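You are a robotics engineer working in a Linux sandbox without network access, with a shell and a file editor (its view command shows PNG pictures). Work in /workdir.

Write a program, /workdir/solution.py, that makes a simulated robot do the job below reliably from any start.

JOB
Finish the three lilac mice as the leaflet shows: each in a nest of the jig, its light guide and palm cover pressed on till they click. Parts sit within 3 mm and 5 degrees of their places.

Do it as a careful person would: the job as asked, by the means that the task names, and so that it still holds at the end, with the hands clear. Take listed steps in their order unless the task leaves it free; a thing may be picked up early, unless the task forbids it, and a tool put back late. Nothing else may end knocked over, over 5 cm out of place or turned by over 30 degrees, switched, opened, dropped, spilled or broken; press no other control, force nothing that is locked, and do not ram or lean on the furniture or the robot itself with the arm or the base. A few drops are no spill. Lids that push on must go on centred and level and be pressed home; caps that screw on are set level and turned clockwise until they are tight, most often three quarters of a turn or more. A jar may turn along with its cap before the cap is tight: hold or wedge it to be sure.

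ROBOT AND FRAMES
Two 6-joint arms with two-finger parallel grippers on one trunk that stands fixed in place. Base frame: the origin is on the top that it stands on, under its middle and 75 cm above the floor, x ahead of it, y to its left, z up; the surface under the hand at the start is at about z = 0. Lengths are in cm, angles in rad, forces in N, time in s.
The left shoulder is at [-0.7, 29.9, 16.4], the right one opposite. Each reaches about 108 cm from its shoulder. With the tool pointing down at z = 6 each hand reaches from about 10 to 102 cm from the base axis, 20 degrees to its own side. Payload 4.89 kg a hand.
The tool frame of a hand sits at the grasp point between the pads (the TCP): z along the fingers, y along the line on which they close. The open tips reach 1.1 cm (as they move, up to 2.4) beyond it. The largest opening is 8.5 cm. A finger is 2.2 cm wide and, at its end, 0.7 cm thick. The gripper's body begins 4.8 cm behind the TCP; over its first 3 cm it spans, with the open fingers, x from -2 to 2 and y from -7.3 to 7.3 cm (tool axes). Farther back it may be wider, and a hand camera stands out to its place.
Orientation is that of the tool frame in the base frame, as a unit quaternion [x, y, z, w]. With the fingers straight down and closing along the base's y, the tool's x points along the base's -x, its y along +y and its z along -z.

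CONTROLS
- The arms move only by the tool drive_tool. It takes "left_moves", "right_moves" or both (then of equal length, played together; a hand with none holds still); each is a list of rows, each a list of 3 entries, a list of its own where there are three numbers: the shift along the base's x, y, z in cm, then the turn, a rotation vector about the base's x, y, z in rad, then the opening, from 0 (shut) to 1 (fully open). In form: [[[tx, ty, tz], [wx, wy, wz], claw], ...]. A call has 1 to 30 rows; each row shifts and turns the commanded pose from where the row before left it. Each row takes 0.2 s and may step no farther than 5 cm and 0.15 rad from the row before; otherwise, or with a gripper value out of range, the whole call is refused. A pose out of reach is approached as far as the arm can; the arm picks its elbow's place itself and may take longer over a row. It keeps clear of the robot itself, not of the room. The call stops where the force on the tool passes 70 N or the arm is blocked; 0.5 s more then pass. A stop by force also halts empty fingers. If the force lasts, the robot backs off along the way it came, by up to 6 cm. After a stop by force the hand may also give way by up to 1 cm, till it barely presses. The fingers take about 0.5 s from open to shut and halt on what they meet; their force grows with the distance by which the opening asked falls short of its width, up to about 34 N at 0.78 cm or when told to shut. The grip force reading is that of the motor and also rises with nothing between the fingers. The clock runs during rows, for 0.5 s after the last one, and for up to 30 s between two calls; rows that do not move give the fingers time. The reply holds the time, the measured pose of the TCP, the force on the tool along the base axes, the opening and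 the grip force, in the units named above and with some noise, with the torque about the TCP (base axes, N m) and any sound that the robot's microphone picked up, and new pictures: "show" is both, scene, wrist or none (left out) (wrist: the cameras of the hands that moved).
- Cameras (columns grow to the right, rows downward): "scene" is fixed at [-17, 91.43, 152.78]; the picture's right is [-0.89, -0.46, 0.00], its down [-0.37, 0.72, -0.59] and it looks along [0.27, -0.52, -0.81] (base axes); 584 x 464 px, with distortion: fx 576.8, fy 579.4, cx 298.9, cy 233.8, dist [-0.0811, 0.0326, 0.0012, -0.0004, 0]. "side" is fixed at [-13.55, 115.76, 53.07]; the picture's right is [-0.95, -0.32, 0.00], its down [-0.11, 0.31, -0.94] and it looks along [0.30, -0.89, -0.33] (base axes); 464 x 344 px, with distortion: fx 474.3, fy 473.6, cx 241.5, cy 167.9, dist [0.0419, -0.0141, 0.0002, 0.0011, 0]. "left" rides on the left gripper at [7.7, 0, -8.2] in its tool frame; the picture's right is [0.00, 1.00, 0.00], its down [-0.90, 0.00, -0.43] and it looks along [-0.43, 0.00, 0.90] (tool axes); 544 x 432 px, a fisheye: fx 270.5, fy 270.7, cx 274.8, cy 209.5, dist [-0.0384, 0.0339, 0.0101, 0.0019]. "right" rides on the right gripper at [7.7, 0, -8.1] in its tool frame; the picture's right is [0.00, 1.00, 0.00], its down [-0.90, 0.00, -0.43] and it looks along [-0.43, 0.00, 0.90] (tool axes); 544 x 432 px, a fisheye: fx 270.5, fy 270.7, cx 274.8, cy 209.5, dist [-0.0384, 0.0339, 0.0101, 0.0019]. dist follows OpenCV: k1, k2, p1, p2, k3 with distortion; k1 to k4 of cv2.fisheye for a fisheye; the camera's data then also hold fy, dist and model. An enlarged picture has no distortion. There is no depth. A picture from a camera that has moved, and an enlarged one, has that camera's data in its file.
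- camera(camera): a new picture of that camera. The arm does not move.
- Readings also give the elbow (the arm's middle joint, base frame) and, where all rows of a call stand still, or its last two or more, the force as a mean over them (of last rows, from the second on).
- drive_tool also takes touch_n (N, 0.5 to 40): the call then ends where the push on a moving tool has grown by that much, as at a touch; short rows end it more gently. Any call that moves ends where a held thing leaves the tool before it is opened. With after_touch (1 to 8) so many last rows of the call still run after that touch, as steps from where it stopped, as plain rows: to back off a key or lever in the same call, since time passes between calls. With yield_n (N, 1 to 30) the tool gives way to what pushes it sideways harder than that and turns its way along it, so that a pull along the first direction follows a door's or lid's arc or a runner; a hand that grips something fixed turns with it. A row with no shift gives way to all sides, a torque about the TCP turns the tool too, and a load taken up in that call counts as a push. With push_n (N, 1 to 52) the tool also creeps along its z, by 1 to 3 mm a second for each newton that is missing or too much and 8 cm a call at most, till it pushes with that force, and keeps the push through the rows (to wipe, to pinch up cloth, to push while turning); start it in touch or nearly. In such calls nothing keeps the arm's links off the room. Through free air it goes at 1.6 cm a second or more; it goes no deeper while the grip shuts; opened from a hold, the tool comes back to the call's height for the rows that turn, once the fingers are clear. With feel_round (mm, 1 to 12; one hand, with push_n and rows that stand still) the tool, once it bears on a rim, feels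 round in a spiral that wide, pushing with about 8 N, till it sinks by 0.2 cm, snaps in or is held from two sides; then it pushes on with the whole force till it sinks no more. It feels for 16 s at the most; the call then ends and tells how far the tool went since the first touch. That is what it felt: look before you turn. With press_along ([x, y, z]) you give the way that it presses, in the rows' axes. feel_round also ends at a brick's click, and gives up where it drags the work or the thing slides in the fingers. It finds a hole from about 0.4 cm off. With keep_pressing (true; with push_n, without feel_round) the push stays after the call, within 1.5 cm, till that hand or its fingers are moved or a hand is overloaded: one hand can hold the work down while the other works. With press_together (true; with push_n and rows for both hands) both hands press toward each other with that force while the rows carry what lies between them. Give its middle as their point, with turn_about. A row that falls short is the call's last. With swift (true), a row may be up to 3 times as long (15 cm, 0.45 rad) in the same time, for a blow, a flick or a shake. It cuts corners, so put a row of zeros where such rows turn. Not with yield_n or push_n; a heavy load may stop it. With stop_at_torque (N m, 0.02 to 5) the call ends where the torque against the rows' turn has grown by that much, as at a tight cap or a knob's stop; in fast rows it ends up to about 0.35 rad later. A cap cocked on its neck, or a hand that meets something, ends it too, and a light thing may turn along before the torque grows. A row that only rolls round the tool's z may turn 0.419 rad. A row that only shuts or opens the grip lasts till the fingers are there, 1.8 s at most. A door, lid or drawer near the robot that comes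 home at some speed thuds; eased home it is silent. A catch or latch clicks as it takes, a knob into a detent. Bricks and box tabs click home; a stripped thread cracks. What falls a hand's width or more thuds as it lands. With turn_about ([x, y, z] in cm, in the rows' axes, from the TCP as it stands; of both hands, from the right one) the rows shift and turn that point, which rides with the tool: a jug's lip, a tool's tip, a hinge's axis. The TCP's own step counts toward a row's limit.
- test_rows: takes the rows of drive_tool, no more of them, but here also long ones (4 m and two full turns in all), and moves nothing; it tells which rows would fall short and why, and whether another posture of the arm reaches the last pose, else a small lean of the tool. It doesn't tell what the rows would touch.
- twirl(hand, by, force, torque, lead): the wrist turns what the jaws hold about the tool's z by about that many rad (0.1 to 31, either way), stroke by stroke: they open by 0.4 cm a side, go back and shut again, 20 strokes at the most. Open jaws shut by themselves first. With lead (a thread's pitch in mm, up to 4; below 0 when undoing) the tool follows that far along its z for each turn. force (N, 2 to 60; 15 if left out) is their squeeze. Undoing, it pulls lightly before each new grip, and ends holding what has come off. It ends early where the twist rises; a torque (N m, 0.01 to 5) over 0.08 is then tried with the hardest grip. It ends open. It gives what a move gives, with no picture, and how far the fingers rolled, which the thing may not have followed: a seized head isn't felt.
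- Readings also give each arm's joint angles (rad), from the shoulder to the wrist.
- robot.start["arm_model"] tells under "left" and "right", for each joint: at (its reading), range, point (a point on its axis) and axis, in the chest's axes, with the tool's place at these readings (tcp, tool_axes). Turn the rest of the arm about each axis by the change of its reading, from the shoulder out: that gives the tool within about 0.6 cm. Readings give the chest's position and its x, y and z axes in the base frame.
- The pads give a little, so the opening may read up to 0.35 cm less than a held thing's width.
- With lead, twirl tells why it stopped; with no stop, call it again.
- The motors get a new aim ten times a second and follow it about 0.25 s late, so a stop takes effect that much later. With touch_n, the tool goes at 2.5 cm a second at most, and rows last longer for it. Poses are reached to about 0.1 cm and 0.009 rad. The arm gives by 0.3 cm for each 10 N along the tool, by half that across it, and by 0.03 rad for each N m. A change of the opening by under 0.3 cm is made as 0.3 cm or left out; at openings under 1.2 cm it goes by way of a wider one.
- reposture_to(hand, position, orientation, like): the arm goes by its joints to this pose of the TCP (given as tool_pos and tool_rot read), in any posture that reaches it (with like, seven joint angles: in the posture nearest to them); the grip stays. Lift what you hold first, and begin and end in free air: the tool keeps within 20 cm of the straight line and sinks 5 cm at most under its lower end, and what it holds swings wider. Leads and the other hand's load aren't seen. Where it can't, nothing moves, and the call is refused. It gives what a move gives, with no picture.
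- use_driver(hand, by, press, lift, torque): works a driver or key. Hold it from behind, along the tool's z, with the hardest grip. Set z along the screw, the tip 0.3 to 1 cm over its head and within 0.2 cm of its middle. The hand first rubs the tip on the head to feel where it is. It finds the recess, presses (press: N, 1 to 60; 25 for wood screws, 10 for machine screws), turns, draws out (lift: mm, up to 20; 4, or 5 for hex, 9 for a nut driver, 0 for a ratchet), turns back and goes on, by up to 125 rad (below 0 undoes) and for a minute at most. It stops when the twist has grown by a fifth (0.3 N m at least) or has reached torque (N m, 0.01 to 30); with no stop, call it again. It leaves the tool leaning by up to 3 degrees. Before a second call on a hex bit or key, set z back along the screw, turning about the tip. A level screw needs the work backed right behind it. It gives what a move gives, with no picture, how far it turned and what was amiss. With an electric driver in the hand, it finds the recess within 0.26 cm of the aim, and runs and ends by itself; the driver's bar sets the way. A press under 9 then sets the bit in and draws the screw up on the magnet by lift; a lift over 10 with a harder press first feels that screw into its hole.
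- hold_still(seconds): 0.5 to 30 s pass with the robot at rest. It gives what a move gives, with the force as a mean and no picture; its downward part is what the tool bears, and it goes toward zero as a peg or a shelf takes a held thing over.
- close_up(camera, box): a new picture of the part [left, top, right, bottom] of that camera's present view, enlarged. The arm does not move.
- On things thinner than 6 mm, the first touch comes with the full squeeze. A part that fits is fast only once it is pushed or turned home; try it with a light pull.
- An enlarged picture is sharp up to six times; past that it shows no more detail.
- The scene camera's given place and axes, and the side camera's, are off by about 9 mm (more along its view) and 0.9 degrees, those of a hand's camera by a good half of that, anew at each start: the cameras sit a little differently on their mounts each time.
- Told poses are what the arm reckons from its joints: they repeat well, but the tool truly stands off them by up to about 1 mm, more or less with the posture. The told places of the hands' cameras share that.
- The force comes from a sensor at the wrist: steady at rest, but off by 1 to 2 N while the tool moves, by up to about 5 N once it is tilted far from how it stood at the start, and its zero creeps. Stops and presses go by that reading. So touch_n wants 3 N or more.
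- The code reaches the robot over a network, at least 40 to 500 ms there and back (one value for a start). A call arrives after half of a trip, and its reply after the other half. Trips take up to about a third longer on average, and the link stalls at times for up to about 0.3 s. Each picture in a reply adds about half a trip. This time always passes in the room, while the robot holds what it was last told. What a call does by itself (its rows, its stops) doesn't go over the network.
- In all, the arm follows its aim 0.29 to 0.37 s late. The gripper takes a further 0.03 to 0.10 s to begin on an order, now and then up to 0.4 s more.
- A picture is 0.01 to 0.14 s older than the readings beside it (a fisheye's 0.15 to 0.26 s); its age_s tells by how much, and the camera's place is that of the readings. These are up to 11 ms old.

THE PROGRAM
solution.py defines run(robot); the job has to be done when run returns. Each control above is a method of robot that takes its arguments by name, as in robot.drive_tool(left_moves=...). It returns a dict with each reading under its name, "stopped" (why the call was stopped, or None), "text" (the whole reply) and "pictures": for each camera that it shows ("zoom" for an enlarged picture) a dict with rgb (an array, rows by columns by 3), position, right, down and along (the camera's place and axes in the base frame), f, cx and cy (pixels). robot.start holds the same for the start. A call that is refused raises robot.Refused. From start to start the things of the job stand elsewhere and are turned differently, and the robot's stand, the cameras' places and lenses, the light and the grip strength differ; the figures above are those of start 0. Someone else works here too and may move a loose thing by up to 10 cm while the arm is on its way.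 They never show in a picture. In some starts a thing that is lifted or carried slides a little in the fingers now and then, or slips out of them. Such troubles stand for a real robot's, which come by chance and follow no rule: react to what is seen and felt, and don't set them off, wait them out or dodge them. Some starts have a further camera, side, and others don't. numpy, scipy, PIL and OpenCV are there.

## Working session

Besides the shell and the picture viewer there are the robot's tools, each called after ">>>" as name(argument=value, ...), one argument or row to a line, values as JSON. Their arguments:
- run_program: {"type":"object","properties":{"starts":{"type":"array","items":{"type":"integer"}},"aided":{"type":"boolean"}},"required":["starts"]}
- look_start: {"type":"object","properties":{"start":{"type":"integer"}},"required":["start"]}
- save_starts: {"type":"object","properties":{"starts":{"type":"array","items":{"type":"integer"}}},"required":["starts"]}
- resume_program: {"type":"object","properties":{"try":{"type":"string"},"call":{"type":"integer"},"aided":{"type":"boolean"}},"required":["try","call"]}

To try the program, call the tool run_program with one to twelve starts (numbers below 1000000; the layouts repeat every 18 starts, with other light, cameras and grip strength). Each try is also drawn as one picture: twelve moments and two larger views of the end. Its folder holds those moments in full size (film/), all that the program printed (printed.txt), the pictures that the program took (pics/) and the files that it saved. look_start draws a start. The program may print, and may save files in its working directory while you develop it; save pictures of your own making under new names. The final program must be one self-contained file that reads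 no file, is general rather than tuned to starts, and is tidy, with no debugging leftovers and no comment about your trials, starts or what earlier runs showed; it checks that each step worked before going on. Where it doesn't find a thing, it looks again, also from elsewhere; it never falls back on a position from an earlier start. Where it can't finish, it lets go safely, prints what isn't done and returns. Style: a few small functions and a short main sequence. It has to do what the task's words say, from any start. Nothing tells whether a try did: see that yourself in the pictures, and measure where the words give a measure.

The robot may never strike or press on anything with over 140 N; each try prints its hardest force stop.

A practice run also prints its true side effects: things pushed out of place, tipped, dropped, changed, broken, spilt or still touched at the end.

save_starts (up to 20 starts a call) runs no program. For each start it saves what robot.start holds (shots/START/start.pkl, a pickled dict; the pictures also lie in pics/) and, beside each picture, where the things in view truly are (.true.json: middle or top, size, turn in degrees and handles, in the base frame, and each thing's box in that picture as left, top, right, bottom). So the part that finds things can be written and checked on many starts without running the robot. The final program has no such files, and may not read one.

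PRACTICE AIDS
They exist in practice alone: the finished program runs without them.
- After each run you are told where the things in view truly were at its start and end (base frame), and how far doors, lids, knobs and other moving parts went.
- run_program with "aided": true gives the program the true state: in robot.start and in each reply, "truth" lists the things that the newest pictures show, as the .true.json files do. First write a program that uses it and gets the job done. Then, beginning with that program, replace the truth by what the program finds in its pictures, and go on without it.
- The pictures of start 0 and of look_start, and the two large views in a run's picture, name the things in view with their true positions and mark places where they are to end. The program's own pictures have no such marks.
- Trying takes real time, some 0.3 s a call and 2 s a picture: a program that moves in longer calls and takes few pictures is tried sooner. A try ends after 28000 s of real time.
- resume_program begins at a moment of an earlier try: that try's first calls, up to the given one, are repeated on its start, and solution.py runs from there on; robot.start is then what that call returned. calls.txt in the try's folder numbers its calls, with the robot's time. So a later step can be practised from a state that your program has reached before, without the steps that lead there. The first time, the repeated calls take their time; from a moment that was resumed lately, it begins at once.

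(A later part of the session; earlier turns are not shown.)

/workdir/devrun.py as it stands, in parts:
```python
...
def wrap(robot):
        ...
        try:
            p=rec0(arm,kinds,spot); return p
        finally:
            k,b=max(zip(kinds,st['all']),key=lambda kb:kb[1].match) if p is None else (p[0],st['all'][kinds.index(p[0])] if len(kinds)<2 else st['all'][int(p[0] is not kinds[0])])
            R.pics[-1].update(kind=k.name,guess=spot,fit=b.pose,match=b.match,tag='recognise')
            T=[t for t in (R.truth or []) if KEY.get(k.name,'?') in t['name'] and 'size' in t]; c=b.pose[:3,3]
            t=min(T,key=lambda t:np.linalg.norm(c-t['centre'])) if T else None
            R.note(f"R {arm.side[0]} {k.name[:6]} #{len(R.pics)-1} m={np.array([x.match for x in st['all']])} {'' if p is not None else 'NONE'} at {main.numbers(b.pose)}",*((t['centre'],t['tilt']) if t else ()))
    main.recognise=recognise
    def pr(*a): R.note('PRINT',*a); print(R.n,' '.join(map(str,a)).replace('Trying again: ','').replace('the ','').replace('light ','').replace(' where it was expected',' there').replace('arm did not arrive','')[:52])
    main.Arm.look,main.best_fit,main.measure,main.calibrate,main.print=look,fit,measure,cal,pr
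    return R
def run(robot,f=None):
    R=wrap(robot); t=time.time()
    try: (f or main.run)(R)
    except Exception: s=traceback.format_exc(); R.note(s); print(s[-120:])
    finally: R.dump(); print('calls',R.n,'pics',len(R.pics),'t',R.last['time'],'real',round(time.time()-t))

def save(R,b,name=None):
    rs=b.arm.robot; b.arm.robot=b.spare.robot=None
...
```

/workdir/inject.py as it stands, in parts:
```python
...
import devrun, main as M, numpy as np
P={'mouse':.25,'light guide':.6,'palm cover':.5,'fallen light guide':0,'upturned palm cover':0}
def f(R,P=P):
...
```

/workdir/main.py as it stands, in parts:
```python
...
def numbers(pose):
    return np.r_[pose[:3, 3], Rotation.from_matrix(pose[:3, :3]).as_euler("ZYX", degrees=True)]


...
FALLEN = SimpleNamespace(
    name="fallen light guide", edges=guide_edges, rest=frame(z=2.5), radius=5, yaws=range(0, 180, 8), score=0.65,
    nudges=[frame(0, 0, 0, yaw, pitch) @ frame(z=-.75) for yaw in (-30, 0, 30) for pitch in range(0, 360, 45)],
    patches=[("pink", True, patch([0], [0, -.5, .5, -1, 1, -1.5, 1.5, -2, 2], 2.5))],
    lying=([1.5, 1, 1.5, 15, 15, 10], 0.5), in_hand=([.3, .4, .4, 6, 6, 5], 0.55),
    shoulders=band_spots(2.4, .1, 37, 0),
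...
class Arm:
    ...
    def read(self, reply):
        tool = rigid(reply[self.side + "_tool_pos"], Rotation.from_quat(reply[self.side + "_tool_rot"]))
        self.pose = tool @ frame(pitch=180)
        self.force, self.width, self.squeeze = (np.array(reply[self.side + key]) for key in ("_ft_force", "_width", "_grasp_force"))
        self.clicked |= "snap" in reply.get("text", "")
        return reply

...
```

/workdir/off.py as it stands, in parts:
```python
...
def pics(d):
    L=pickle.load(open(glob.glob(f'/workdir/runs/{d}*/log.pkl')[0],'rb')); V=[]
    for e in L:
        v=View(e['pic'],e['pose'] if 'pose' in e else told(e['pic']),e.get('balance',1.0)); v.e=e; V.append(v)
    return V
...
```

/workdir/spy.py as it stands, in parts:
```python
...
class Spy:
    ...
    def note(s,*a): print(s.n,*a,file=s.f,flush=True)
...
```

```bash
cd /workdir && sed -i "s/^P={'mouse':.25,'light guide':.6,'palm cover':.5/P={'mouse':0,'light guide':1,'palm cover':.8/" inject.py && python3 - <<'EOF'
d=open('/workdir/devrun.py').read()
d=d.replace("    main.recognise=recognise\n","""    main.recognise=recognise
    ins0,cp0=main.inspect,main.choose_pinch
    def inspect(arm,g):
        p=ins0(arm,g); b=st['f']
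        for e in R.pics[-3:]: e.update(kind=main.FALLEN.name,guess=g,fit=p,match=b.match,tag='inspect')
        T=[t for t in (R.truth or []) if 'guide' in t['name'] and 'size' in t]; t=min(T,key=lambda t:np.linalg.norm(p[:3,3]-t['centre'])) if T else None
        R.note(f"I #{len(R.pics)-2} m={b.match:.2f} at {p[:3,3]} up {p[2,0]:.2f}",*(('err',p[:3,3]-t['centre'],t['tilt']) if t else ())); return p
    def cp(b,g):
        p=cp0(b,g); R.note(f"P room {p.room:.2f} level {p.level:.2f} open {p.opening:.1f} sh {p.at_shoulder} hem {p.hemmed_in} hand {main.numbers(p.hand)[:4]}"); return p
    main.inspect,main.choose_pinch=inspect,cp
""")
d=d.replace("print(R.n,' '.join(map(str,a))","('INJECTED' in str(a) or 'first' in str(a)) or print(R.n,' '.join(map(str,a))")
open('/workdir/devrun.py','w').write(d)
EOF
cat > solution.py <<'EOF'
import sys; sys.path.insert(0,'/workdir')
from inject import run
EOF
python3 -c "import solution"; cp main.py keep/main_041.py
```

```text
(no output)
```

>>> run_program(
  starts=[312,313,314,315,316,317,318,319,320,321],
  aided=true,
)

```text
start 312: the program ran to its end; ended at 2189 s after 887 calls; force stops 0; side effects: none; picture: runs/041_start312/film.png
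truly, at the start (base frame, cm): bare lilac mouse middle [21.1, 11.2, 1.9], turned -70.0 degrees; bare lilac mouse middle [43.5, 16.3, 1.9], turned 135.0 degrees; bare lilac mouse middle [21.5, 36.8, 1.9], turned -147.0 degrees; pink light guide middle [28.8, -33.8, 1.6], turned -90.0 degrees; lilac palm cover middle [27.8, -44.0, 1.6], turned -95.0 degrees; pink light guide middle [37.0, -33.8, 1.6], turned -90.0 degrees; lilac palm cover middle [37.1, -43.4, 1.6], turned -79.0 degrees; pink light guide middle [45.2, -33.8, 1.6], turned -90.0 degrees; lilac palm cover middle [45.2, -43.1, 1.6], turned -90.0 degrees; leaflet middle [64.4, 3.4, 13.3], turned -91.0 degrees; yellow speed button middle [44.2, 17.0, 3.4], slid to -0.0 (shut 0.0, open 0.1); right mouse button middle [46.7, 17.0, 2.7], turned to -0.0 degrees (shut 0.0, open 1.0); scroll wheel middle [46.0, 18.8, 2.4], turned to -0.0 degrees (shut 0.0, open 360.0); left mouse button middle [44.1, 19.5, 2.7], turned to -0.0 degrees (shut 0.0, open 1.0); yellow thumb button middle [20.9, 7.8, 2.2], slid to -0.0 (shut 0.0, open 0.1); yellow speed button middle [20.2, 10.8, 3.4], slid to -0.0 (shut 0.0, open 0.1)
truly, at the end (base frame, cm): bare lilac mouse middle [37.6, -10.1, 2.9], turned -90.0 degrees; bare lilac mouse middle [37.8, -20.0, 2.9], turned -90.0 degrees; bare lilac mouse middle [37.6, 0.0, 2.9], turned -90.0 degrees; pink light guide middle [27.0, -24.6, 0.2], turned -76.0 degrees; lilac palm cover middle [41.5, 0.0, 3.4], turned -91.0 degrees; pink light guide middle [38.7, -10.1, 3.8], turned 90.0 degrees; lilac palm cover middle [41.5, -10.1, 3.4], turned -89.0 degrees; pink light guide middle [38.8, -20.0, 3.8], turned -89.0 degrees; lilac palm cover middle [41.6, -20.0, 3.4], turned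 -90.0 degrees; yellow speed button middle [36.7, 0.0, 4.4], slid to -0.0 (shut 0.0, open 0.1); left mouse button middle [35.0, -1.8, 3.7], turned to -0.0 degrees (shut 0.0, open 1.0); right mouse button middle [35.0, 1.8, 3.7], turned to -0.0 degrees (shut 0.0, open 1.0); yellow thumb button middle [36.4, -3.1, 3.2], slid to -0.0 (shut 0.0, open 0.1); scroll wheel middle [34.2, 0.0, 3.4], turned to -0.0 degrees (shut 0.0, open 360.0); yellow speed button middle [36.7, -10.1, 4.4], slid to -0.0 (shut 0.0, open 0.1); right mouse button middle [35.0, -8.3, 3.7], turned to -0.0 degrees (shut 0.0, open 1.0)
truly, parts that move: yellow speed button slides from 0 (shut) to 1 (open) mm: -0 at the start, -0 to -0 on the way, -0 at the end; right mouse button turns from 0 (shut) to 1 (open) degrees: -0 at the start, -0 to -0 on the way, -0 at the end; scroll wheel turns from 0 (shut) to 360 (open) degrees: -0 at the start, -0 to -0 on the way, -0 at the end; left mouse button turns from 0 (shut) to 1 (open) degrees: -0 at the start, -0 to -0 on the way, -0 at the end; yellow thumb button slides from 0 (shut) to 1 (open) mm: -0 at the start, -0 to -0 on the way, -0 at the end; left mouse button turns from 0 (shut) to 1 (open) degrees: -0 at the start, -0 to -0 on the way, -0 at the end; left mouse button turns from 0 (shut) to 1 (open) degrees: -0 at the start, -0 to -0 on the way, -0 at the end; left mouse button turns from 0 (shut) to 1 (open) degrees: -0 at the start, -0 to -0 on the way, -0 at the end
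402 fallen guide was not gripped.
426 fallen guide was not gripped.
451 fallen guide was not gripped.
477 fallen guide was not gripped.
505 fallen guide was not gripped.
530 fallen guide was not gripped.
553 fallen guide was not gripped.
583 fallen guide was not gripped.
663 FAILED guide 10
calls 887 pics 194 t 2188.6 real 3804

start 313: the program ran to its end; ended at 3802 s after 1419 calls; force stops 0; side effects: none; picture: runs/041_start313/film.png
truly, at the start (base frame, cm): bare lilac mouse middle [26.9, 20.9, 1.9], turned 124.0 degrees; bare lilac mouse middle [53.9, 21.6, 1.9], turned 19.0 degrees; bare lilac mouse middle [23.0, 40.0, 1.9], turned 96.0 degrees; pink light guide middle [23.8, -28.8, 1.6], turned -90.0 degrees; lilac palm cover middle [23.5, -37.1, 1.6], turned -86.0 degrees; pink light guide middle [32.0, -28.8, 1.6], turned -90.0 degrees; lilac palm cover middle [32.9, -37.2, 1.6], turned -89.0 degrees; pink light guide middle [40.2, -28.8, 1.6], turned -90.0 degrees; lilac palm cover middle [40.6, -38.5, 1.6], turned -82.0 degrees; leaflet middle [58.7, -10.1, 13.3], turned -81.0 degrees; right mouse button middle [53.1, 18.5, 2.7], turned to -0.0 degrees (shut 0.0, open 1.0); scroll wheel middle [55.0, 18.3, 2.4], turned to -0.0 degrees (shut 0.0, open 360.0); left mouse button middle [56.5, 19.7, 2.7], turned to -0.0 degrees (shut 0.0, open 1.0); yellow speed button middle [54.2, 20.7, 3.4], slid to -0.0 (shut 0.0, open 0.1); right mouse button middle [30.1, 20.8, 2.7], turned to -0.0 degrees (shut 0.0, open 1.0); scroll wheel middle [29.8, 22.8, 2.4], turned to -0.0 degrees (shut 0.0, open 360.0)
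truly, at the end (base frame, cm): bare lilac mouse middle [24.1, 7.8, 4.1], turned -84.0 degrees; bare lilac mouse middle [32.7, -4.9, 2.9], turned -89.0 degrees; bare lilac mouse middle [32.6, 5.0, 2.9], turned -90.0 degrees; pink light guide middle [33.8, -4.9, 3.8], turned -88.0 degrees; lilac palm cover middle [34.7, -8.6, 3.6], turned -143.0 degrees; pink light guide middle [24.8, 8.1, 5.2], turned -84.0 degrees; lilac palm cover middle [36.6, -4.8, 3.4], turned -88.0 degrees; pink light guide middle [33.6, 5.0, 3.8], turned 90.0 degrees; lilac palm cover middle [27.6, 8.5, 5.7], turned -84.0 degrees; yellow speed button middle [31.8, -4.9, 4.4], slid to -0.0 (shut 0.0, open 0.1); left mouse button middle [30.1, -6.8, 3.7], turned to -0.0 degrees (shut 0.0, open 1.0); right mouse button middle [30.0, -3.1, 3.7], turned to -0.0 degrees (shut 0.0, open 1.0); scroll wheel middle [29.3, -5.0, 3.4], turned to -7.4 degrees (shut 0.0, open 360.0); yellow speed button middle [31.6, 5.0, 4.4], slid to -0.0 (shut 0.0, open 0.1); yellow thumb button middle [31.3, 1.9, 3.2], slid to -0.0 (shut 0.0, open 0.1); leaflet middle [59.7, -9.9, 13.3], turned -84.0 degrees
truly, parts that move: right mouse button turns from 0 (shut) to 1 (open) degrees: -0 at the start, -0 to -0 on the way, -0 at the end; scroll wheel turns from 0 (shut) to 360 (open) degrees: -0 at the start, -0 to -0 on the way, -0 at the end; left mouse button turns from 0 (shut) to 1 (open) degrees: -0 at the start, -0 to -0 on the way, -0 at the end; yellow speed button slides from 0 (shut) to 1 (open) mm: -0 at the start, -0 to -0 on the way, -0 at the end; right mouse button turns from 0 (shut) to 1 (open) degrees: -0 at the start, -0 to -0 on the way, -0 at the end; scroll wheel turns from 0 (shut) to 360 (open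) degrees: -0 at the start, -0 to -0 on the way, -0 at the end; right mouse button turns from 0 (shut) to 1 (open) degrees: -0 at the start, -0 to 0.5 on the way, -0 at the end; scroll wheel turns from 0 (shut) to 360 (open) degrees: -0 at the start, -8.1 to 34.6 on the way, -7.4 at the end
209 fallen guide was not gripped.
393 no guide was found.
417 fallen guide was not gripped.
503 fallen guide was not gripped.
549 fallen guide was not gripped.
945 palm cover is not between fingers.
1003 palm cover is not there.
1049 palm cover is not between fingers.
1105 left : out of reach.
1159 no palm cover was found.
1192 no palm cover was found.
1242 no palm cover was found.
1275 no palm cover was found.
1323 no palm cover was found.
1356 no palm cover was found.
1410 palm cover is not there.
1414 FAILED palm cover 10
calls 1419 pics 501 t 3802.3 real 7374

start 314: the program ran to its end; ended at 2911 s after 1369 calls; force stops 0; side effects: none; picture: runs/041_start314/film.png
truly, at the start (base frame, cm): bare lilac mouse middle [9.9, 24.9, 1.9], turned -47.0 degrees; bare lilac mouse middle [32.8, 61.5, 1.9], turned -82.0 degrees; bare lilac mouse middle [14.9, 72.9, 1.9], turned -47.0 degrees; pink light guide middle [23.8, 1.2, 1.6], turned -90.0 degrees; lilac palm cover middle [24.1, -8.0, 1.6], turned -93.0 degrees; pink light guide middle [32.0, 1.2, 1.6], turned -90.0 degrees; lilac palm cover middle [31.3, -7.7, 1.6], turned -90.0 degrees; pink light guide middle [40.2, 1.2, 1.6], turned -90.0 degrees; lilac palm cover middle [41.2, -7.2, 1.6], turned -88.0 degrees; leaflet middle [58.0, 24.2, 13.3], turned -88.0 degrees; yellow speed button middle [31.8, 61.3, 3.4], slid to -0.0 (shut 0.0, open 0.1); right mouse button middle [29.9, 62.9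, 2.7], turned to -0.0 degrees (shut 0.0, open 1.0); left mouse button middle [30.4, 59.3, 2.7], turned to -0.0 degrees (shut 0.0, open 1.0); yellow thumb button middle [32.0, 58.3, 2.2], slid to -0.0 (shut 0.0, open 0.1); scroll wheel middle [29.4, 61.0, 2.4], turned to -0.0 degrees (shut 0.0, open 360.0); yellow thumb button middle [16.1, 69.8, 2.2], slid to -0.0 (shut 0.0, open 0.1)
truly, at the end (base frame, cm): bare lilac mouse middle [9.9, 24.9, 1.9], turned -47.0 degrees; bare lilac mouse middle [32.7, 35.0, 2.9], turned -89.0 degrees; bare lilac mouse middle [32.6, 25.0, 2.9], turned -90.0 degrees; pink light guide middle [9.5, 12.3, 0.2], turned 176.0 degrees; lilac palm cover middle [24.1, -8.0, 1.6], turned -93.0 degrees; pink light guide middle [33.7, 25.0, 3.8], turned -90.0 degrees; lilac palm cover middle [31.3, -7.7, 1.6], turned -90.0 degrees; pink light guide middle [33.7, 35.0, 3.8], turned 91.0 degrees; lilac palm cover middle [35.7, 15.2, 2.2], turned -74.0 degrees; yellow speed button middle [31.7, 25.0, 4.4], slid to -0.0 (shut 0.0, open 0.1); left mouse button middle [30.0, 23.2, 3.7], turned to -0.0 degrees (shut 0.0, open 1.0); scroll wheel middle [29.2, 25.0, 3.4], turned to 0.0 degrees (shut 0.0, open 360.0); right mouse button middle [30.0, 26.9, 3.7], turned to -0.0 degrees (shut 0.0, open 1.0); yellow thumb button middle [31.5, 31.9, 3.2], slid to -0.0 (shut 0.0, open 0.1); left mouse button middle [30.0, 33.1, 3.7], turned to -0.0 degrees (shut 0.0, open 1.0); yellow speed button middle [31.7, 35.0, 4.4], slid to -0.0 (shut 0.0, open 0.1)
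truly, parts that move: yellow speed button slides from 0 (shut) to 1 (open) mm: -0 at the start, -0 to -0 on the way, -0 at the end; right mouse button turns from 0 (shut) to 1 (open) degrees: -0 at the start, -0 to -0 on the way, -0 at the end; left mouse button turns from 0 (shut) to 1 (open) degrees: -0 at the start, -0 to -0 on the way, -0 at the end; yellow thumb button slides from 0 (shut) to 1 (open) mm: -0 at the start, -0 to -0 on the way, -0 at the end; scroll wheel turns from 0 (shut) to 360 (open) degrees: -0 at the start, -0 to -0 on the way, 0 at the end; left mouse button turns from 0 (shut) to 1 (open) degrees: -0 at the start, -0 to 1.4 on the way, -0 at the end; left mouse button turns from 0 (shut) to 1 (open) degrees: -0 at the start, -0 to -0 on the way, -0 at the end; right mouse button turns from 0 (shut) to 1 (open) degrees: -0 at the start, -0 to -0 on the way, -0 at the end
349 guide does not go into its groove.
429 fingers find no room beside guide.
551 guide does not go into its groove.
738 guide does not go into its groove.
769 FAILED guide -10
791 guide has slipped out.
973 palm cover lies askew.
994 palm cover has slipped out.
1066 palm cover is not there.
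1104 palm cover is not there.
1140 palm cover lies askew.
1169 palm cover lies askew.
1201 palm cover is not there.
1238 palm cover lies askew.
1275 palm cover lies askew.
1305 palm cover lies askew.
1334 palm cover lies askew.
1365 palm cover lies askew.
1369 FAILED palm cover -10
calls 1369 pics 249 t 2911.0 real 5232

start 315: the program ran to its end; ended at 1773 s after 868 calls; force stops 1, the hardest at 70 N; side effects: none; picture: runs/041_start315/film.png
truly, at the start (base frame, cm): bare lilac mouse middle [44.7, 41.4, 1.9], turned 89.0 degrees; bare lilac mouse middle [21.9, 13.6, 1.9], turned 42.0 degrees; bare lilac mouse middle [37.2, 25.2, 1.9], turned 151.0 degrees; pink light guide middle [28.8, -33.8, 1.6], turned -90.0 degrees; lilac palm cover middle [29.0, -43.0, 1.6], turned -89.0 degrees; pink light guide middle [37.0, -33.8, 1.6], turned -90.0 degrees; lilac palm cover middle [36.7, -42.8, 1.6], turned -99.0 degrees; pink light guide middle [45.2, -33.8, 1.6], turned -90.0 degrees; lilac palm cover middle [44.5, -44.3, 1.6], turned -87.0 degrees; leaflet middle [60.7, 1.7, 13.3], turned -85.0 degrees; right mouse button middle [40.0, 26.6, 2.7], turned to -0.0 degrees (shut 0.0, open 1.0); yellow speed button middle [37.6, 26.0, 3.4], slid to -0.0 (shut 0.0, open 0.1); scroll wheel middle [38.8, 28.2, 2.4], turned to -0.0 degrees (shut 0.0, open 360.0); left mouse button middle [36.8, 28.4, 2.7], turned to -0.0 degrees (shut 0.0, open 1.0); left mouse button middle [25.1, 12.8, 2.7], turned to -0.0 degrees (shut 0.0, open 1.0); scroll wheel middle [24.2, 11.0, 2.4], turned to -0.0 degrees (shut 0.0, open 360.0)
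truly, at the end (base frame, cm): bare lilac mouse middle [37.6, 0.2, 2.9], turned -90.0 degrees; bare lilac mouse middle [37.7, -10.0, 2.9], turned -90.0 degrees; bare lilac mouse middle [37.7, -20.0, 2.9], turned -90.0 degrees; pink light guide middle [38.7, 0.2, 3.8], turned 89.0 degrees; lilac palm cover middle [41.5, 0.1, 3.4], turned -90.0 degrees; pink light guide middle [38.8, -10.0, 3.8], turned -89.0 degrees; lilac palm cover middle [41.6, -10.0, 3.4], turned -89.0 degrees; pink light guide middle [38.8, -20.0, 3.8], turned 90.0 degrees; lilac palm cover middle [41.6, -20.0, 3.4], turned -91.0 degrees; yellow speed button middle [36.7, 0.2, 4.4], slid to -0.0 (shut 0.0, open 0.1); right mouse button middle [35.0, 2.0, 3.7], turned to -0.0 degrees (shut 0.0, open 1.0); left mouse button middle [35.0, -1.7, 3.7], turned to -0.0 degrees (shut 0.0, open 1.0); yellow thumb button middle [36.4, -2.9, 3.2], slid to -0.0 (shut 0.0, open 0.1); scroll wheel middle [34.2, 0.2, 3.4], turned to -0.0 degrees (shut 0.0, open 360.0); yellow speed button middle [36.7, -10.0, 4.4], slid to -0.0 (shut 0.0, open 0.1); leaflet middle [61.2, 1.4, 13.3], turned -85.0 degrees
truly, parts that move: right mouse button turns from 0 (shut) to 1 (open) degrees: -0 at the start, -0 to -0 on the way, -0 at the end; yellow speed button slides from 0 (shut) to 1 (open) mm: -0 at the start, -0 to -0 on the way, -0 at the end; scroll wheel turns from 0 (shut) to 360 (open) degrees: -0 at the start, -0 to -0 on the way, -0 at the end; left mouse button turns from 0 (shut) to 1 (open) degrees: -0 at the start, -0 to -0 on the way, -0 at the end; left mouse button turns from 0 (shut) to 1 (open) degrees: -0 at the start, -0 to -0 on the way, -0 at the end; scroll wheel turns from 0 (shut) to 360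 (open) degrees: -0 at the start, -0 to -0 on the way, -0 at the end; left mouse button turns from 0 (shut) to 1 (open) degrees: -0 at the start, -0 to -0 on the way, -0 at the end; scroll wheel turns from 0 (shut) to 360 (open) degrees: -0 at the start, -0 to -0 on the way, -0 at the end
367 fallen guide is not there.
calls 868 pics 172 t 1773.2 real 3484

start 316: the program ran to its end; ended at 2202 s after 1190 calls; force stops 0; side effects: none; picture: runs/041_start316/film.png
truly, at the start (base frame, cm): bare lilac mouse middle [42.6, 18.4, 1.9], turned 89.0 degrees; bare lilac mouse middle [14.1, 10.5, 1.9], turned -99.0 degrees; bare lilac mouse middle [21.8, 36.2, 1.9], turned 137.0 degrees; pink light guide middle [28.8, -33.8, 1.6], turned -90.0 degrees; lilac palm cover middle [27.5, -42.8, 1.6], turned -94.0 degrees; pink light guide middle [37.0, -33.8, 1.6], turned -90.0 degrees; lilac palm cover middle [37.8, -43.5, 1.6], turned -89.0 degrees; pink light guide middle [45.2, -33.8, 1.6], turned -90.0 degrees; lilac palm cover middle [45.7, -42.6, 1.6], turned -86.0 degrees; leaflet middle [63.3, -7.0, 13.3], turned -92.0 degrees; right mouse button middle [45.2, 16.5, 2.7], turned to -0.0 degrees (shut 0.0, open 1.0); scroll wheel middle [46.1, 18.3, 2.4], turned to -0.0 degrees (shut 0.0, open 360.0); yellow speed button middle [43.6, 18.3, 3.4], slid to -0.0 (shut 0.0, open 0.1); left mouse button middle [45.3, 20.1, 2.7], turned to -0.0 degrees (shut 0.0, open 1.0); yellow thumb button middle [43.9, 21.4, 2.2], slid to -0.0 (shut 0.0, open 0.1); yellow scroll wheel middle [36.0, -79.5, 1.8], turned -90.0 degrees
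truly, at the end (base frame, cm): bare lilac mouse middle [37.6, -20.0, 2.9], turned -89.0 degrees; bare lilac mouse middle [37.6, 0.0, 2.9], turned -91.0 degrees; bare lilac mouse middle [37.7, -9.9, 2.9], turned -88.0 degrees; pink light guide middle [38.7, 0.0, 3.8], turned -90.0 degrees; lilac palm cover middle [41.5, -9.8, 3.4], turned -89.0 degrees; pink light guide middle [38.7, -9.9, 3.8], turned 92.0 degrees; lilac palm cover middle [41.5, -19.9, 3.4], turned -89.0 degrees; pink light guide middle [38.7, -20.0, 3.8], turned 91.0 degrees; lilac palm cover middle [44.0, -43.7, 2.9], turned -63.0 degrees; yellow speed button middle [36.7, -20.0, 4.4], slid to -0.0 (shut 0.0, open 0.1); yellow thumb button middle [36.4, -23.1, 3.2], slid to -0.0 (shut 0.0, open 0.1); left mouse button middle [35.0, -21.8, 3.7], turned to -0.0 degrees (shut 0.0, open 1.0); scroll wheel middle [34.2, -20.0, 3.4], turned to -0.0 degrees (shut 0.0, open 360.0); right mouse button middle [35.0, -18.2, 3.7], turned to -0.0 degrees (shut 0.0, open 1.0); leaflet middle [66.3, -7.5, 13.3], turned -86.0 degrees; yellow thumb button middle [36.5, -13.0, 3.2], slid to -0.0 (shut 0.0, open 0.1)
truly, parts that move: right mouse button turns from 0 (shut) to 1 (open) degrees: -0 at the start, -0 to -0 on the way, -0 at the end; scroll wheel turns from 0 (shut) to 360 (open) degrees: -0 at the start, -0 to 1.4 on the way, -0 at the end; yellow speed button slides from 0 (shut) to 1 (open) mm: -0 at the start, -0 to -0 on the way, -0 at the end; left mouse button turns from 0 (shut) to 1 (open) degrees: -0 at the start, -0 to -0 on the way, -0 at the end; yellow thumb button slides from 0 (shut) to 1 (open) mm: -0 at the start, -0 to -0 on the way, -0 at the end; left mouse button turns from 0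 (shut) to 1 (open) degrees: -0 at the start, -0 to -0 on the way, -0 at the end; left mouse button turns from 0 (shut) to 1 (open) degrees: -0 at the start, -0 to -0 on the way, -0 at the end; right mouse button turns from 0 (shut) to 1 (open) degrees: -0 at the start, -0 to -0 on the way, -0 at the end
149 mouse was not gripped.
251 mouse was not gripped.
449 guide has slipped out.
608 guide has slipped out.
763 fallen guide was not gripped.
1039 upturned palm cover is not there.
1053 upturned palm cover is not there.
1067 upturned palm cover is not there.
1081 upturned palm cover is not there.
1095 upturned palm cover is not there.
1109 upturned palm cover is not there.
1124 right : stopped in row 8 (right hand): arm was block
1139 right : stopped in row 8 (right hand): arm was block
1153 upturned palm cover is not there.
1167 upturned palm cover is not there.
1181 upturned palm cover is not there.
1185 FAILED palm cover 10
calls 1190 pics 196 t 2201.6 real 3980

start 317: the program ran to its end; ended at 2127 s after 938 calls; force stops 1, the hardest at 70 N; side effects: none; picture: runs/041_start317/film.png
truly, at the start (base frame, cm): bare lilac mouse middle [41.6, 11.8, 1.9], turned -82.0 degrees; bare lilac mouse middle [33.0, 24.4, 1.9], turned 88.0 degrees; bare lilac mouse middle [53.5, 32.6, 1.9], turned -153.0 degrees; pink light guide middle [28.8, -33.8, 1.6], turned -90.0 degrees; lilac palm cover middle [29.2, -43.6, 1.6], turned -94.0 degrees; pink light guide middle [37.0, -33.8, 1.6], turned -90.0 degrees; lilac palm cover middle [37.4, -43.7, 1.6], turned -83.0 degrees; pink light guide middle [45.2, -33.8, 1.6], turned -90.0 degrees; lilac palm cover middle [45.5, -43.4, 1.6], turned -86.0 degrees; leaflet middle [62.8, -10.9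, 13.3], turned -84.0 degrees; yellow speed button middle [40.7, 11.7, 3.4], slid to -0.0 (shut 0.0, open 0.1); yellow thumb button middle [40.8, 8.6, 2.2], slid to -0.0 (shut 0.0, open 0.1); left mouse button middle [39.3, 9.6, 2.7], turned to -0.0 degrees (shut 0.0, open 1.0); right mouse button middle [38.8, 13.2, 2.7], turned to -0.0 degrees (shut 0.0, open 1.0); scroll wheel middle [38.2, 11.3, 2.4], turned to -0.0 degrees (shut 0.0, open 360.0); right mouse button middle [35.6, 22.4, 2.7], turned to -0.0 degrees (shut 0.0, open 1.0)
truly, at the end (base frame, cm): bare lilac mouse middle [37.8, -20.0, 2.9], turned -90.0 degrees; bare lilac mouse middle [37.6, -10.0, 2.9], turned -89.0 degrees; bare lilac mouse middle [37.7, 0.0, 2.9], turned -90.0 degrees; pink light guide middle [38.8, 0.0, 3.8], turned -90.0 degrees; lilac palm cover middle [41.6, 0.0, 3.4], turned -89.0 degrees; pink light guide middle [38.7, -10.0, 3.8], turned -90.0 degrees; lilac palm cover middle [41.5, -9.9, 3.4], turned -90.0 degrees; pink light guide middle [12.2, 15.7, 0.2], turned 42.0 degrees; lilac palm cover middle [41.6, -20.0, 3.4], turned -90.0 degrees; yellow speed button middle [36.7, 0.0, 4.4], slid to -0.0 (shut 0.0, open 0.1); left mouse button middle [35.0, -1.8, 3.7], turned to -0.0 degrees (shut 0.0, open 1.0); right mouse button middle [35.0, 1.8, 3.7], turned to -0.0 degrees (shut 0.0, open 1.0); yellow thumb button middle [36.4, -3.1, 3.2], slid to -0.0 (shut 0.0, open 0.1); yellow speed button middle [36.7, -10.0, 4.4], slid to -0.0 (shut 0.0, open 0.1); scroll wheel middle [34.2, 0.0, 3.4], turned to 0.0 degrees (shut 0.0, open 360.0); right mouse button middle [34.9, -8.2, 3.7], turned to -0.0 degrees (shut 0.0, open 1.0)
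truly, parts that move: yellow speed button slides from 0 (shut) to 1 (open) mm: -0 at the start, -0 to -0 on the way, -0 at the end; yellow thumb button slides from 0 (shut) to 1 (open) mm: -0 at the start, -0 to -0 on the way, -0 at the end; left mouse button turns from 0 (shut) to 1 (open) degrees: -0 at the start, -0 to -0 on the way, -0 at the end; right mouse button turns from 0 (shut) to 1 (open) degrees: -0 at the start, -0 to -0 on the way, -0 at the end; scroll wheel turns from 0 (shut) to 360 (open) degrees: -0 at the start, -0 to -0 on the way, 0 at the end; right mouse button turns from 0 (shut) to 1 (open) degrees: -0 at the start, -0 to -0 on the way, -0 at the end; left mouse button turns from 0 (shut) to 1 (open) degrees: -0 at the start, -0 to -0 on the way, -0 at the end; right mouse button turns from 0 (shut) to 1 (open) degrees: -0 at the start, -0 to -0 on the way, -0 at the end
161 guide has slipped out.
258 fallen guide was not gripped.
339 guide is not there.
459 fallen guide is not there.
519 fingers find no room beside guide.
523 FAILED guide -10
calls 938 pics 181 t 2126.6 real 3737

start 318: the program ran to its end; ended at 1578 s after 716 calls; force stops 0; side effects: none; picture: runs/041_start318/film.png
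truly, at the start (base frame, cm): bare lilac mouse middle [45.4, 12.5, 1.9], turned -81.0 degrees; bare lilac mouse middle [34.3, 25.1, 1.9], turned -80.0 degrees; bare lilac mouse middle [41.5, 39.0, 1.9], turned -72.0 degrees; pink light guide middle [28.8, -33.8, 1.6], turned -90.0 degrees; lilac palm cover middle [28.2, -42.4, 1.6], turned -92.0 degrees; pink light guide middle [37.0, -33.8, 1.6], turned -90.0 degrees; lilac palm cover middle [35.5, -44.1, 1.6], turned -84.0 degrees; pink light guide middle [45.2, -33.8, 1.6], turned -90.0 degrees; lilac palm cover middle [44.3, -43.0, 1.6], turned -60.0 degrees; yellow speed button middle [44.4, 12.4, 3.4], slid to -0.0 (shut 0.0, open 0.1); yellow thumb button middle [44.6, 9.3, 2.2], slid to -0.0 (shut 0.0, open 0.1); left mouse button middle [43.1, 10.3, 2.7], turned to -0.0 degrees (shut 0.0, open 1.0); scroll wheel middle [42.0, 12.0, 2.4], turned to -0.0 degrees (shut 0.0, open 360.0); right mouse button middle [42.5, 13.9, 2.7], turned to -0.0 degrees (shut 0.0, open 1.0); leaflet middle [64.5, -17.3, 13.3], turned -87.0 degrees; yellow thumb button middle [33.7, 21.9, 2.2], slid to -0.0 (shut 0.0, open 0.1)
truly, at the end (base frame, cm): bare lilac mouse middle [37.7, -20.0, 2.9], turned -90.0 degrees; bare lilac mouse middle [37.7, -9.9, 2.9], turned -88.0 degrees; bare lilac mouse middle [37.7, 0.0, 2.9], turned -90.0 degrees; pink light guide middle [38.8, 0.0, 3.8], turned 91.0 degrees; lilac palm cover middle [41.6, 0.0, 3.4], turned -89.0 degrees; pink light guide middle [38.8, -9.9, 3.8], turned 92.0 degrees; lilac palm cover middle [41.6, -9.8, 3.4], turned -89.0 degrees; pink light guide middle [38.7, -20.0, 3.8], turned -90.0 degrees; lilac palm cover middle [41.5, -20.0, 3.4], turned -89.0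 degrees; yellow speed button middle [36.8, 0.0, 4.4], slid to -0.0 (shut 0.0, open 0.1); right mouse button middle [35.0, 1.8, 3.7], turned to -0.0 degrees (shut 0.0, open 1.0); left mouse button middle [35.1, -1.9, 3.7], turned to -0.0 degrees (shut 0.0, open 1.0); yellow thumb button middle [36.5, -3.1, 3.2], slid to -0.0 (shut 0.0, open 0.1); yellow speed button middle [36.8, -10.0, 4.4], slid to -0.0 (shut 0.0, open 0.1); scroll wheel middle [34.3, 0.0, 3.4], turned to -0.0 degrees (shut 0.0, open 360.0); right mouse button middle [35.0, -8.2, 3.7], turned to -0.0 degrees (shut 0.0, open 1.0)
truly, parts that move: yellow speed button slides from 0 (shut) to 1 (open) mm: -0 at the start, -0 to -0 on the way, -0 at the end; yellow thumb button slides from 0 (shut) to 1 (open) mm: -0 at the start, -0 to -0 on the way, -0 at the end; left mouse button turns from 0 (shut) to 1 (open) degrees: -0 at the start, -0 to -0 on the way, -0 at the end; scroll wheel turns from 0 (shut) to 360 (open) degrees: -0 at the start, -0 to -0 on the way, -0 at the end; right mouse button turns from 0 (shut) to 1 (open) degrees: -0 at the start, -0 to -0 on the way, -0 at the end; right mouse button turns from 0 (shut) to 1 (open) degrees: -0 at the start, -0 to -0 on the way, -0 at the end; right mouse button turns from 0 (shut) to 1 (open) degrees: -0 at the start, -0 to -0 on the way, -0 at the end; left mouse button turns from 0 (shut) to 1 (open) degrees: -0 at the start, -0 to -0 on the way, -0 at the end
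320 guide has slipped out.
calls 716 pics 135 t 1578.2 real 3021

start 319: the program ran to its end; ended at 2908 s after 1370 calls; force stops 2, the hardest at 70 N; side effects: none; picture: runs/041_start319/film.png
truly, at the start (base frame, cm): bare lilac mouse middle [5.2, 18.4, 1.9], turned 88.0 degrees; bare lilac mouse middle [21.7, 42.6, 1.9], turned -100.0 degrees; bare lilac mouse middle [29.9, 54.7, 1.9], turned -75.0 degrees; pink light guide middle [18.8, -18.8, 1.6], turned -90.0 degrees; lilac palm cover middle [18.7, -29.3, 1.6], turned -95.0 degrees; pink light guide middle [27.0, -18.8, 1.6], turned -90.0 degrees; lilac palm cover middle [26.1, -29.3, 1.6], turned -87.0 degrees; pink light guide middle [35.2, -18.8, 1.6], turned -90.0 degrees; lilac palm cover middle [35.7, -29.2, 1.6], turned -85.0 degrees; leaflet middle [56.2, 5.3, 13.3], turned -87.0 degrees
truly, at the end (base frame, cm): bare lilac mouse middle [5.2, 18.4, 1.9], turned 88.0 degrees; bare lilac mouse middle [27.6, 15.0, 2.9], turned -90.0 degrees; bare lilac mouse middle [27.6, 5.0, 2.9], turned -90.0 degrees; pink light guide middle [28.6, 15.0, 3.8], turned -90.0 degrees; lilac palm cover middle [18.7, -29.3, 1.6], turned -95.0 degrees; pink light guide middle [28.6, 5.0, 3.8], turned -90.0 degrees; lilac palm cover middle [26.1, -29.3, 1.6], turned -87.0 degrees; pink light guide middle [27.5, -5.4, 1.2], turned -106.0 degrees; lilac palm cover middle [31.3, -4.9, 2.2], turned -89.0 degrees; yellow speed button middle [26.6, 5.0, 4.4], slid to -0.0 (shut 0.0, open 0.1); left mouse button middle [24.9, 3.2, 3.7], turned to -0.0 degrees (shut 0.0, open 1.0); scroll wheel middle [24.1, 5.0, 3.4], turned to -0.0 degrees (shut 0.0, open 360.0); right mouse button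 middle [24.9, 6.8, 3.7], turned to -0.0 degrees (shut 0.0, open 1.0); yellow thumb button middle [26.3, 11.9, 3.2], slid to -0.0 (shut 0.0, open 0.1); left mouse button middle [24.9, 13.2, 3.7], turned to -0.0 degrees (shut 0.0, open 1.0); yellow speed button middle [26.6, 15.0, 4.4], slid to -0.0 (shut 0.0, open 0.1)
truly, parts that move: yellow speed button slides from 0 (shut) to 1 (open) mm: -0 at the start, -0 to -0 on the way, -0 at the end; yellow thumb button slides from 0 (shut) to 1 (open) mm: -0 at the start, -0 to -0 on the way, -0 at the end; left mouse button turns from 0 (shut) to 1 (open) degrees: -0 at the start, -0 to -0 on the way, -0 at the end; scroll wheel turns from 0 (shut) to 360 (open) degrees: -0 at the start, -0 to -0 on the way, -0 at the end; right mouse button turns from 0 (shut) to 1 (open) degrees: -0 at the start, -0 to -0 on the way, -0 at the end; left mouse button turns from 0 (shut) to 1 (open) degrees: -0 at the start, -0 to -0 on the way, -0 at the end; left mouse button turns from 0 (shut) to 1 (open) degrees: -0 at the start, -0 to -0 on the way, -0 at the end; right mouse button turns from 0 (shut) to 1 (open) degrees: -0 at the start, -0 to -0 on the way, -0 at the end
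185 guide has slipped out.
200 guide is not there.
297 guide does not go into its groove.
406 guide does not go into its groove.
516 guide does not go into its groove.
546 fallen guide was not gripped.
562 guide is not there.
669 guide does not go into its groove.
688 guide is not there.
704 guide is not there.
719 guide is not there.
734 guide is not there.
738 FAILED guide -10
999 palm cover is not there.
1054 right : out of reach.
1087 left : stopped in row 3 (left hand): force on tool p
1139 palm cover is not there.
1178 palm cover lies askew.
1216 palm cover lies askew.
1246 palm cover lies askew.
1280 palm cover lies askew.
1311 palm cover lies askew.
1331 palm cover is not there.
1366 palm cover lies askew.
1370 FAILED palm cover -10
calls 1370 pics 231 t 2907.9 real 5112

start 320: the program ran to its end; ended at 1814 s after 857 calls; force stops 0; side effects: none; picture: runs/041_start320/film.png
truly, at the start (base frame, cm): bare lilac mouse middle [41.3, 20.6, 1.9], turned 35.0 degrees; bare lilac mouse middle [10.9, 0.2, 1.9], turned -166.0 degrees; bare lilac mouse middle [22.6, 37.0, 1.9], turned -34.0 degrees; pink light guide middle [23.8, -28.8, 1.6], turned -90.0 degrees; lilac palm cover middle [22.7, -38.6, 1.6], turned -93.0 degrees; pink light guide middle [32.0, -28.8, 1.6], turned -90.0 degrees; lilac palm cover middle [31.9, -39.3, 1.6], turned -87.0 degrees; pink light guide middle [40.2, -28.8, 1.6], turned -90.0 degrees; lilac palm cover middle [40.3, -38.9, 1.6], turned -88.0 degrees; leaflet middle [60.9, 0.9, 13.3], turned -95.0 degrees; right mouse button middle [41.3, 17.4, 2.7], turned to -0.0 degrees (shut 0.0, open 1.0); scroll wheel middle [43.2, 17.7, 2.4], turned to -0.0 degrees (shut 0.0, open 360.0); yellow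 speed button middle [41.8, 19.8, 3.4], slid to -0.0 (shut 0.0, open 0.1); left mouse button middle [44.3, 19.4, 2.7], turned to -0.0 degrees (shut 0.0, open 1.0); yellow thumb button middle [44.5, 21.3, 2.2], slid to -0.0 (shut 0.0, open 0.1); brass weight middle [38.0, -75.0, 0.8], turned -90.0 degrees
truly, at the end (base frame, cm): bare lilac mouse middle [32.7, -14.8, 2.9], turned -90.0 degrees; bare lilac mouse middle [32.7, 5.0, 2.9], turned -90.0 degrees; bare lilac mouse middle [32.6, -5.0, 2.9], turned -90.0 degrees; pink light guide middle [33.7, 5.0, 3.8], turned 90.0 degrees; lilac palm cover middle [36.5, 5.0, 3.4], turned -90.0 degrees; pink light guide middle [33.6, -5.0, 3.8], turned -91.0 degrees; lilac palm cover middle [36.4, -5.0, 3.4], turned -90.0 degrees; pink light guide middle [33.7, -14.8, 3.8], turned 89.0 degrees; lilac palm cover middle [36.5, -14.8, 3.4], turned -90.0 degrees; yellow speed button middle [31.7, 5.0, 4.4], slid to -0.0 (shut 0.0, open 0.1); right mouse button middle [30.0, 6.8, 3.7], turned to -0.0 degrees (shut 0.0, open 1.0); left mouse button middle [30.0, 3.2, 3.7], turned to -0.0 degrees (shut 0.0, open 1.0); yellow thumb button middle [31.4, 1.9, 3.2], slid to -0.0 (shut 0.0, open 0.1); scroll wheel middle [29.2, 5.0, 3.4], turned to -0.0 degrees (shut 0.0, open 360.0); yellow speed button middle [31.6, -5.0, 4.4], slid to -0.0 (shut 0.0, open 0.1); right mouse button middle [29.9, -3.1, 3.7], turned to -0.0 degrees (shut 0.0, open 1.0)
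truly, parts that move: right mouse button turns from 0 (shut) to 1 (open) degrees: -0 at the start, -0 to -0 on the way, -0 at the end; scroll wheel turns from 0 (shut) to 360 (open) degrees: -0 at the start, -0 to -0 on the way, -0 at the end; yellow speed button slides from 0 (shut) to 1 (open) mm: -0 at the start, -0 to -0 on the way, -0 at the end; left mouse button turns from 0 (shut) to 1 (open) degrees: -0 at the start, -0 to -0 on the way, -0 at the end; yellow thumb button slides from 0 (shut) to 1 (open) mm: -0 at the start, -0 to -0 on the way, -0 at the end; right mouse button turns from 0 (shut) to 1 (open) degrees: -0 at the start, -0 to -0 on the way, -0 at the end; right mouse button turns from 0 (shut) to 1 (open) degrees: -0 at the start, -0 to -0 on the way, -0 at the end; left mouse button turns from 0 (shut) to 1 (open) degrees: -0 at the start, -0 to -0 on the way, -0 at the end
170 guide has slipped out.
365 guide has slipped out.
511 fallen guide was not gripped.
569 fallen guide was not gripped.
722 palm cover has slipped out.
calls 857 pics 175 t 1813.5 real 3549

start 321: the program ran to its end; ended at 44 s after 24 calls; force stops 0; side effects: none; picture: runs/041_start321/film.png
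truly, at the start (base frame, cm): bare lilac mouse middle [34.0, 19.2, 1.9], turned -112.0 degrees; bare lilac mouse middle [13.7, 26.8, 1.9], turned 94.0 degrees; bare lilac mouse middle [40.3, 39.0, 1.9], turned -158.0 degrees; pink light guide middle [18.8, -28.8, 1.6], turned -90.0 degrees; lilac palm cover middle [19.2, -39.2, 1.6], turned -94.0 degrees; pink light guide middle [27.0, -28.8, 1.6], turned -90.0 degrees; lilac palm cover middle [27.4, -38.8, 1.6], turned -96.0 degrees; pink light guide middle [35.2, -28.8, 1.6], turned -90.0 degrees; lilac palm cover middle [35.1, -39.3, 1.6], turned -84.0 degrees; leaflet middle [54.0, -2.2, 13.3], turned -92.0 degrees; brass weight middle [33.0, -75.0, 0.8], turned -90.0 degrees; yellow scroll wheel middle [26.0, -74.5, 1.8], turned -90.0 degrees; green circuit board middle [26.6, -84.2, 2.1], turned -90.0 degrees; blue click switch middle [19.5, -73.5, 1.6], turned -90.0 degrees; leaflet middle [50.9, -98.0, 13.3], turned -90.0 degrees; grey bottom shell middle [26.0, -98.0, 1.8], turned -90.0 degrees
truly, at the end (base frame, cm): bare lilac mouse middle [34.0, 19.2, 1.9], turned -112.0 degrees; bare lilac mouse middle [13.7, 26.8, 1.9], turned 94.0 degrees; bare lilac mouse middle [40.3, 39.0, 1.9], turned -158.0 degrees; pink light guide middle [18.8, -28.8, 1.6], turned -90.0 degrees; lilac palm cover middle [19.2, -39.2, 1.6], turned -94.0 degrees; pink light guide middle [27.0, -28.8, 1.6], turned -90.0 degrees; lilac palm cover middle [27.4, -38.8, 1.6], turned -96.0 degrees; pink light guide middle [35.2, -28.8, 1.6], turned -90.0 degrees; lilac palm cover middle [35.1, -39.3, 1.6], turned -84.0 degrees
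truly, parts that move: yellow speed button slides from 0 (shut) to 1 (open) mm: -0 at the start, -0 to -0 on the way, -0 at the end; yellow thumb button slides from 0 (shut) to 1 (open) mm: -0 at the start, -0 to -0 on the way, -0 at the end; right mouse button turns from 0 (shut) to 1 (open) degrees: -0 at the start, -0 to -0 on the way, -0 at the end; scroll wheel turns from 0 (shut) to 360 (open) degrees: -0 at the start, -0 to -0 on the way, -0 at the end; left mouse button turns from 0 (shut) to 1 (open) degrees: -0 at the start, -0 to -0 on the way, -0 at the end; right mouse button turns from 0 (shut) to 1 (open) degrees: -0 at the start, -0 to -0 on the way, -0 at the end; right mouse button turns from 0 (shut) to 1 (open) degrees: -0 at the start, -0 to -0 on the way, -0 at the end; scroll wheel turns from 0 (shut) to 360 (open) degrees: -0 at the start, -0 to -0 on the way, -0 at the end
workdir/main.py", line 548, in locate
    raise Trouble(f"no {kinds[0].name} was found")
main.Trouble: no jig was found

calls 24 pics 5 t 43.1 real 100
```

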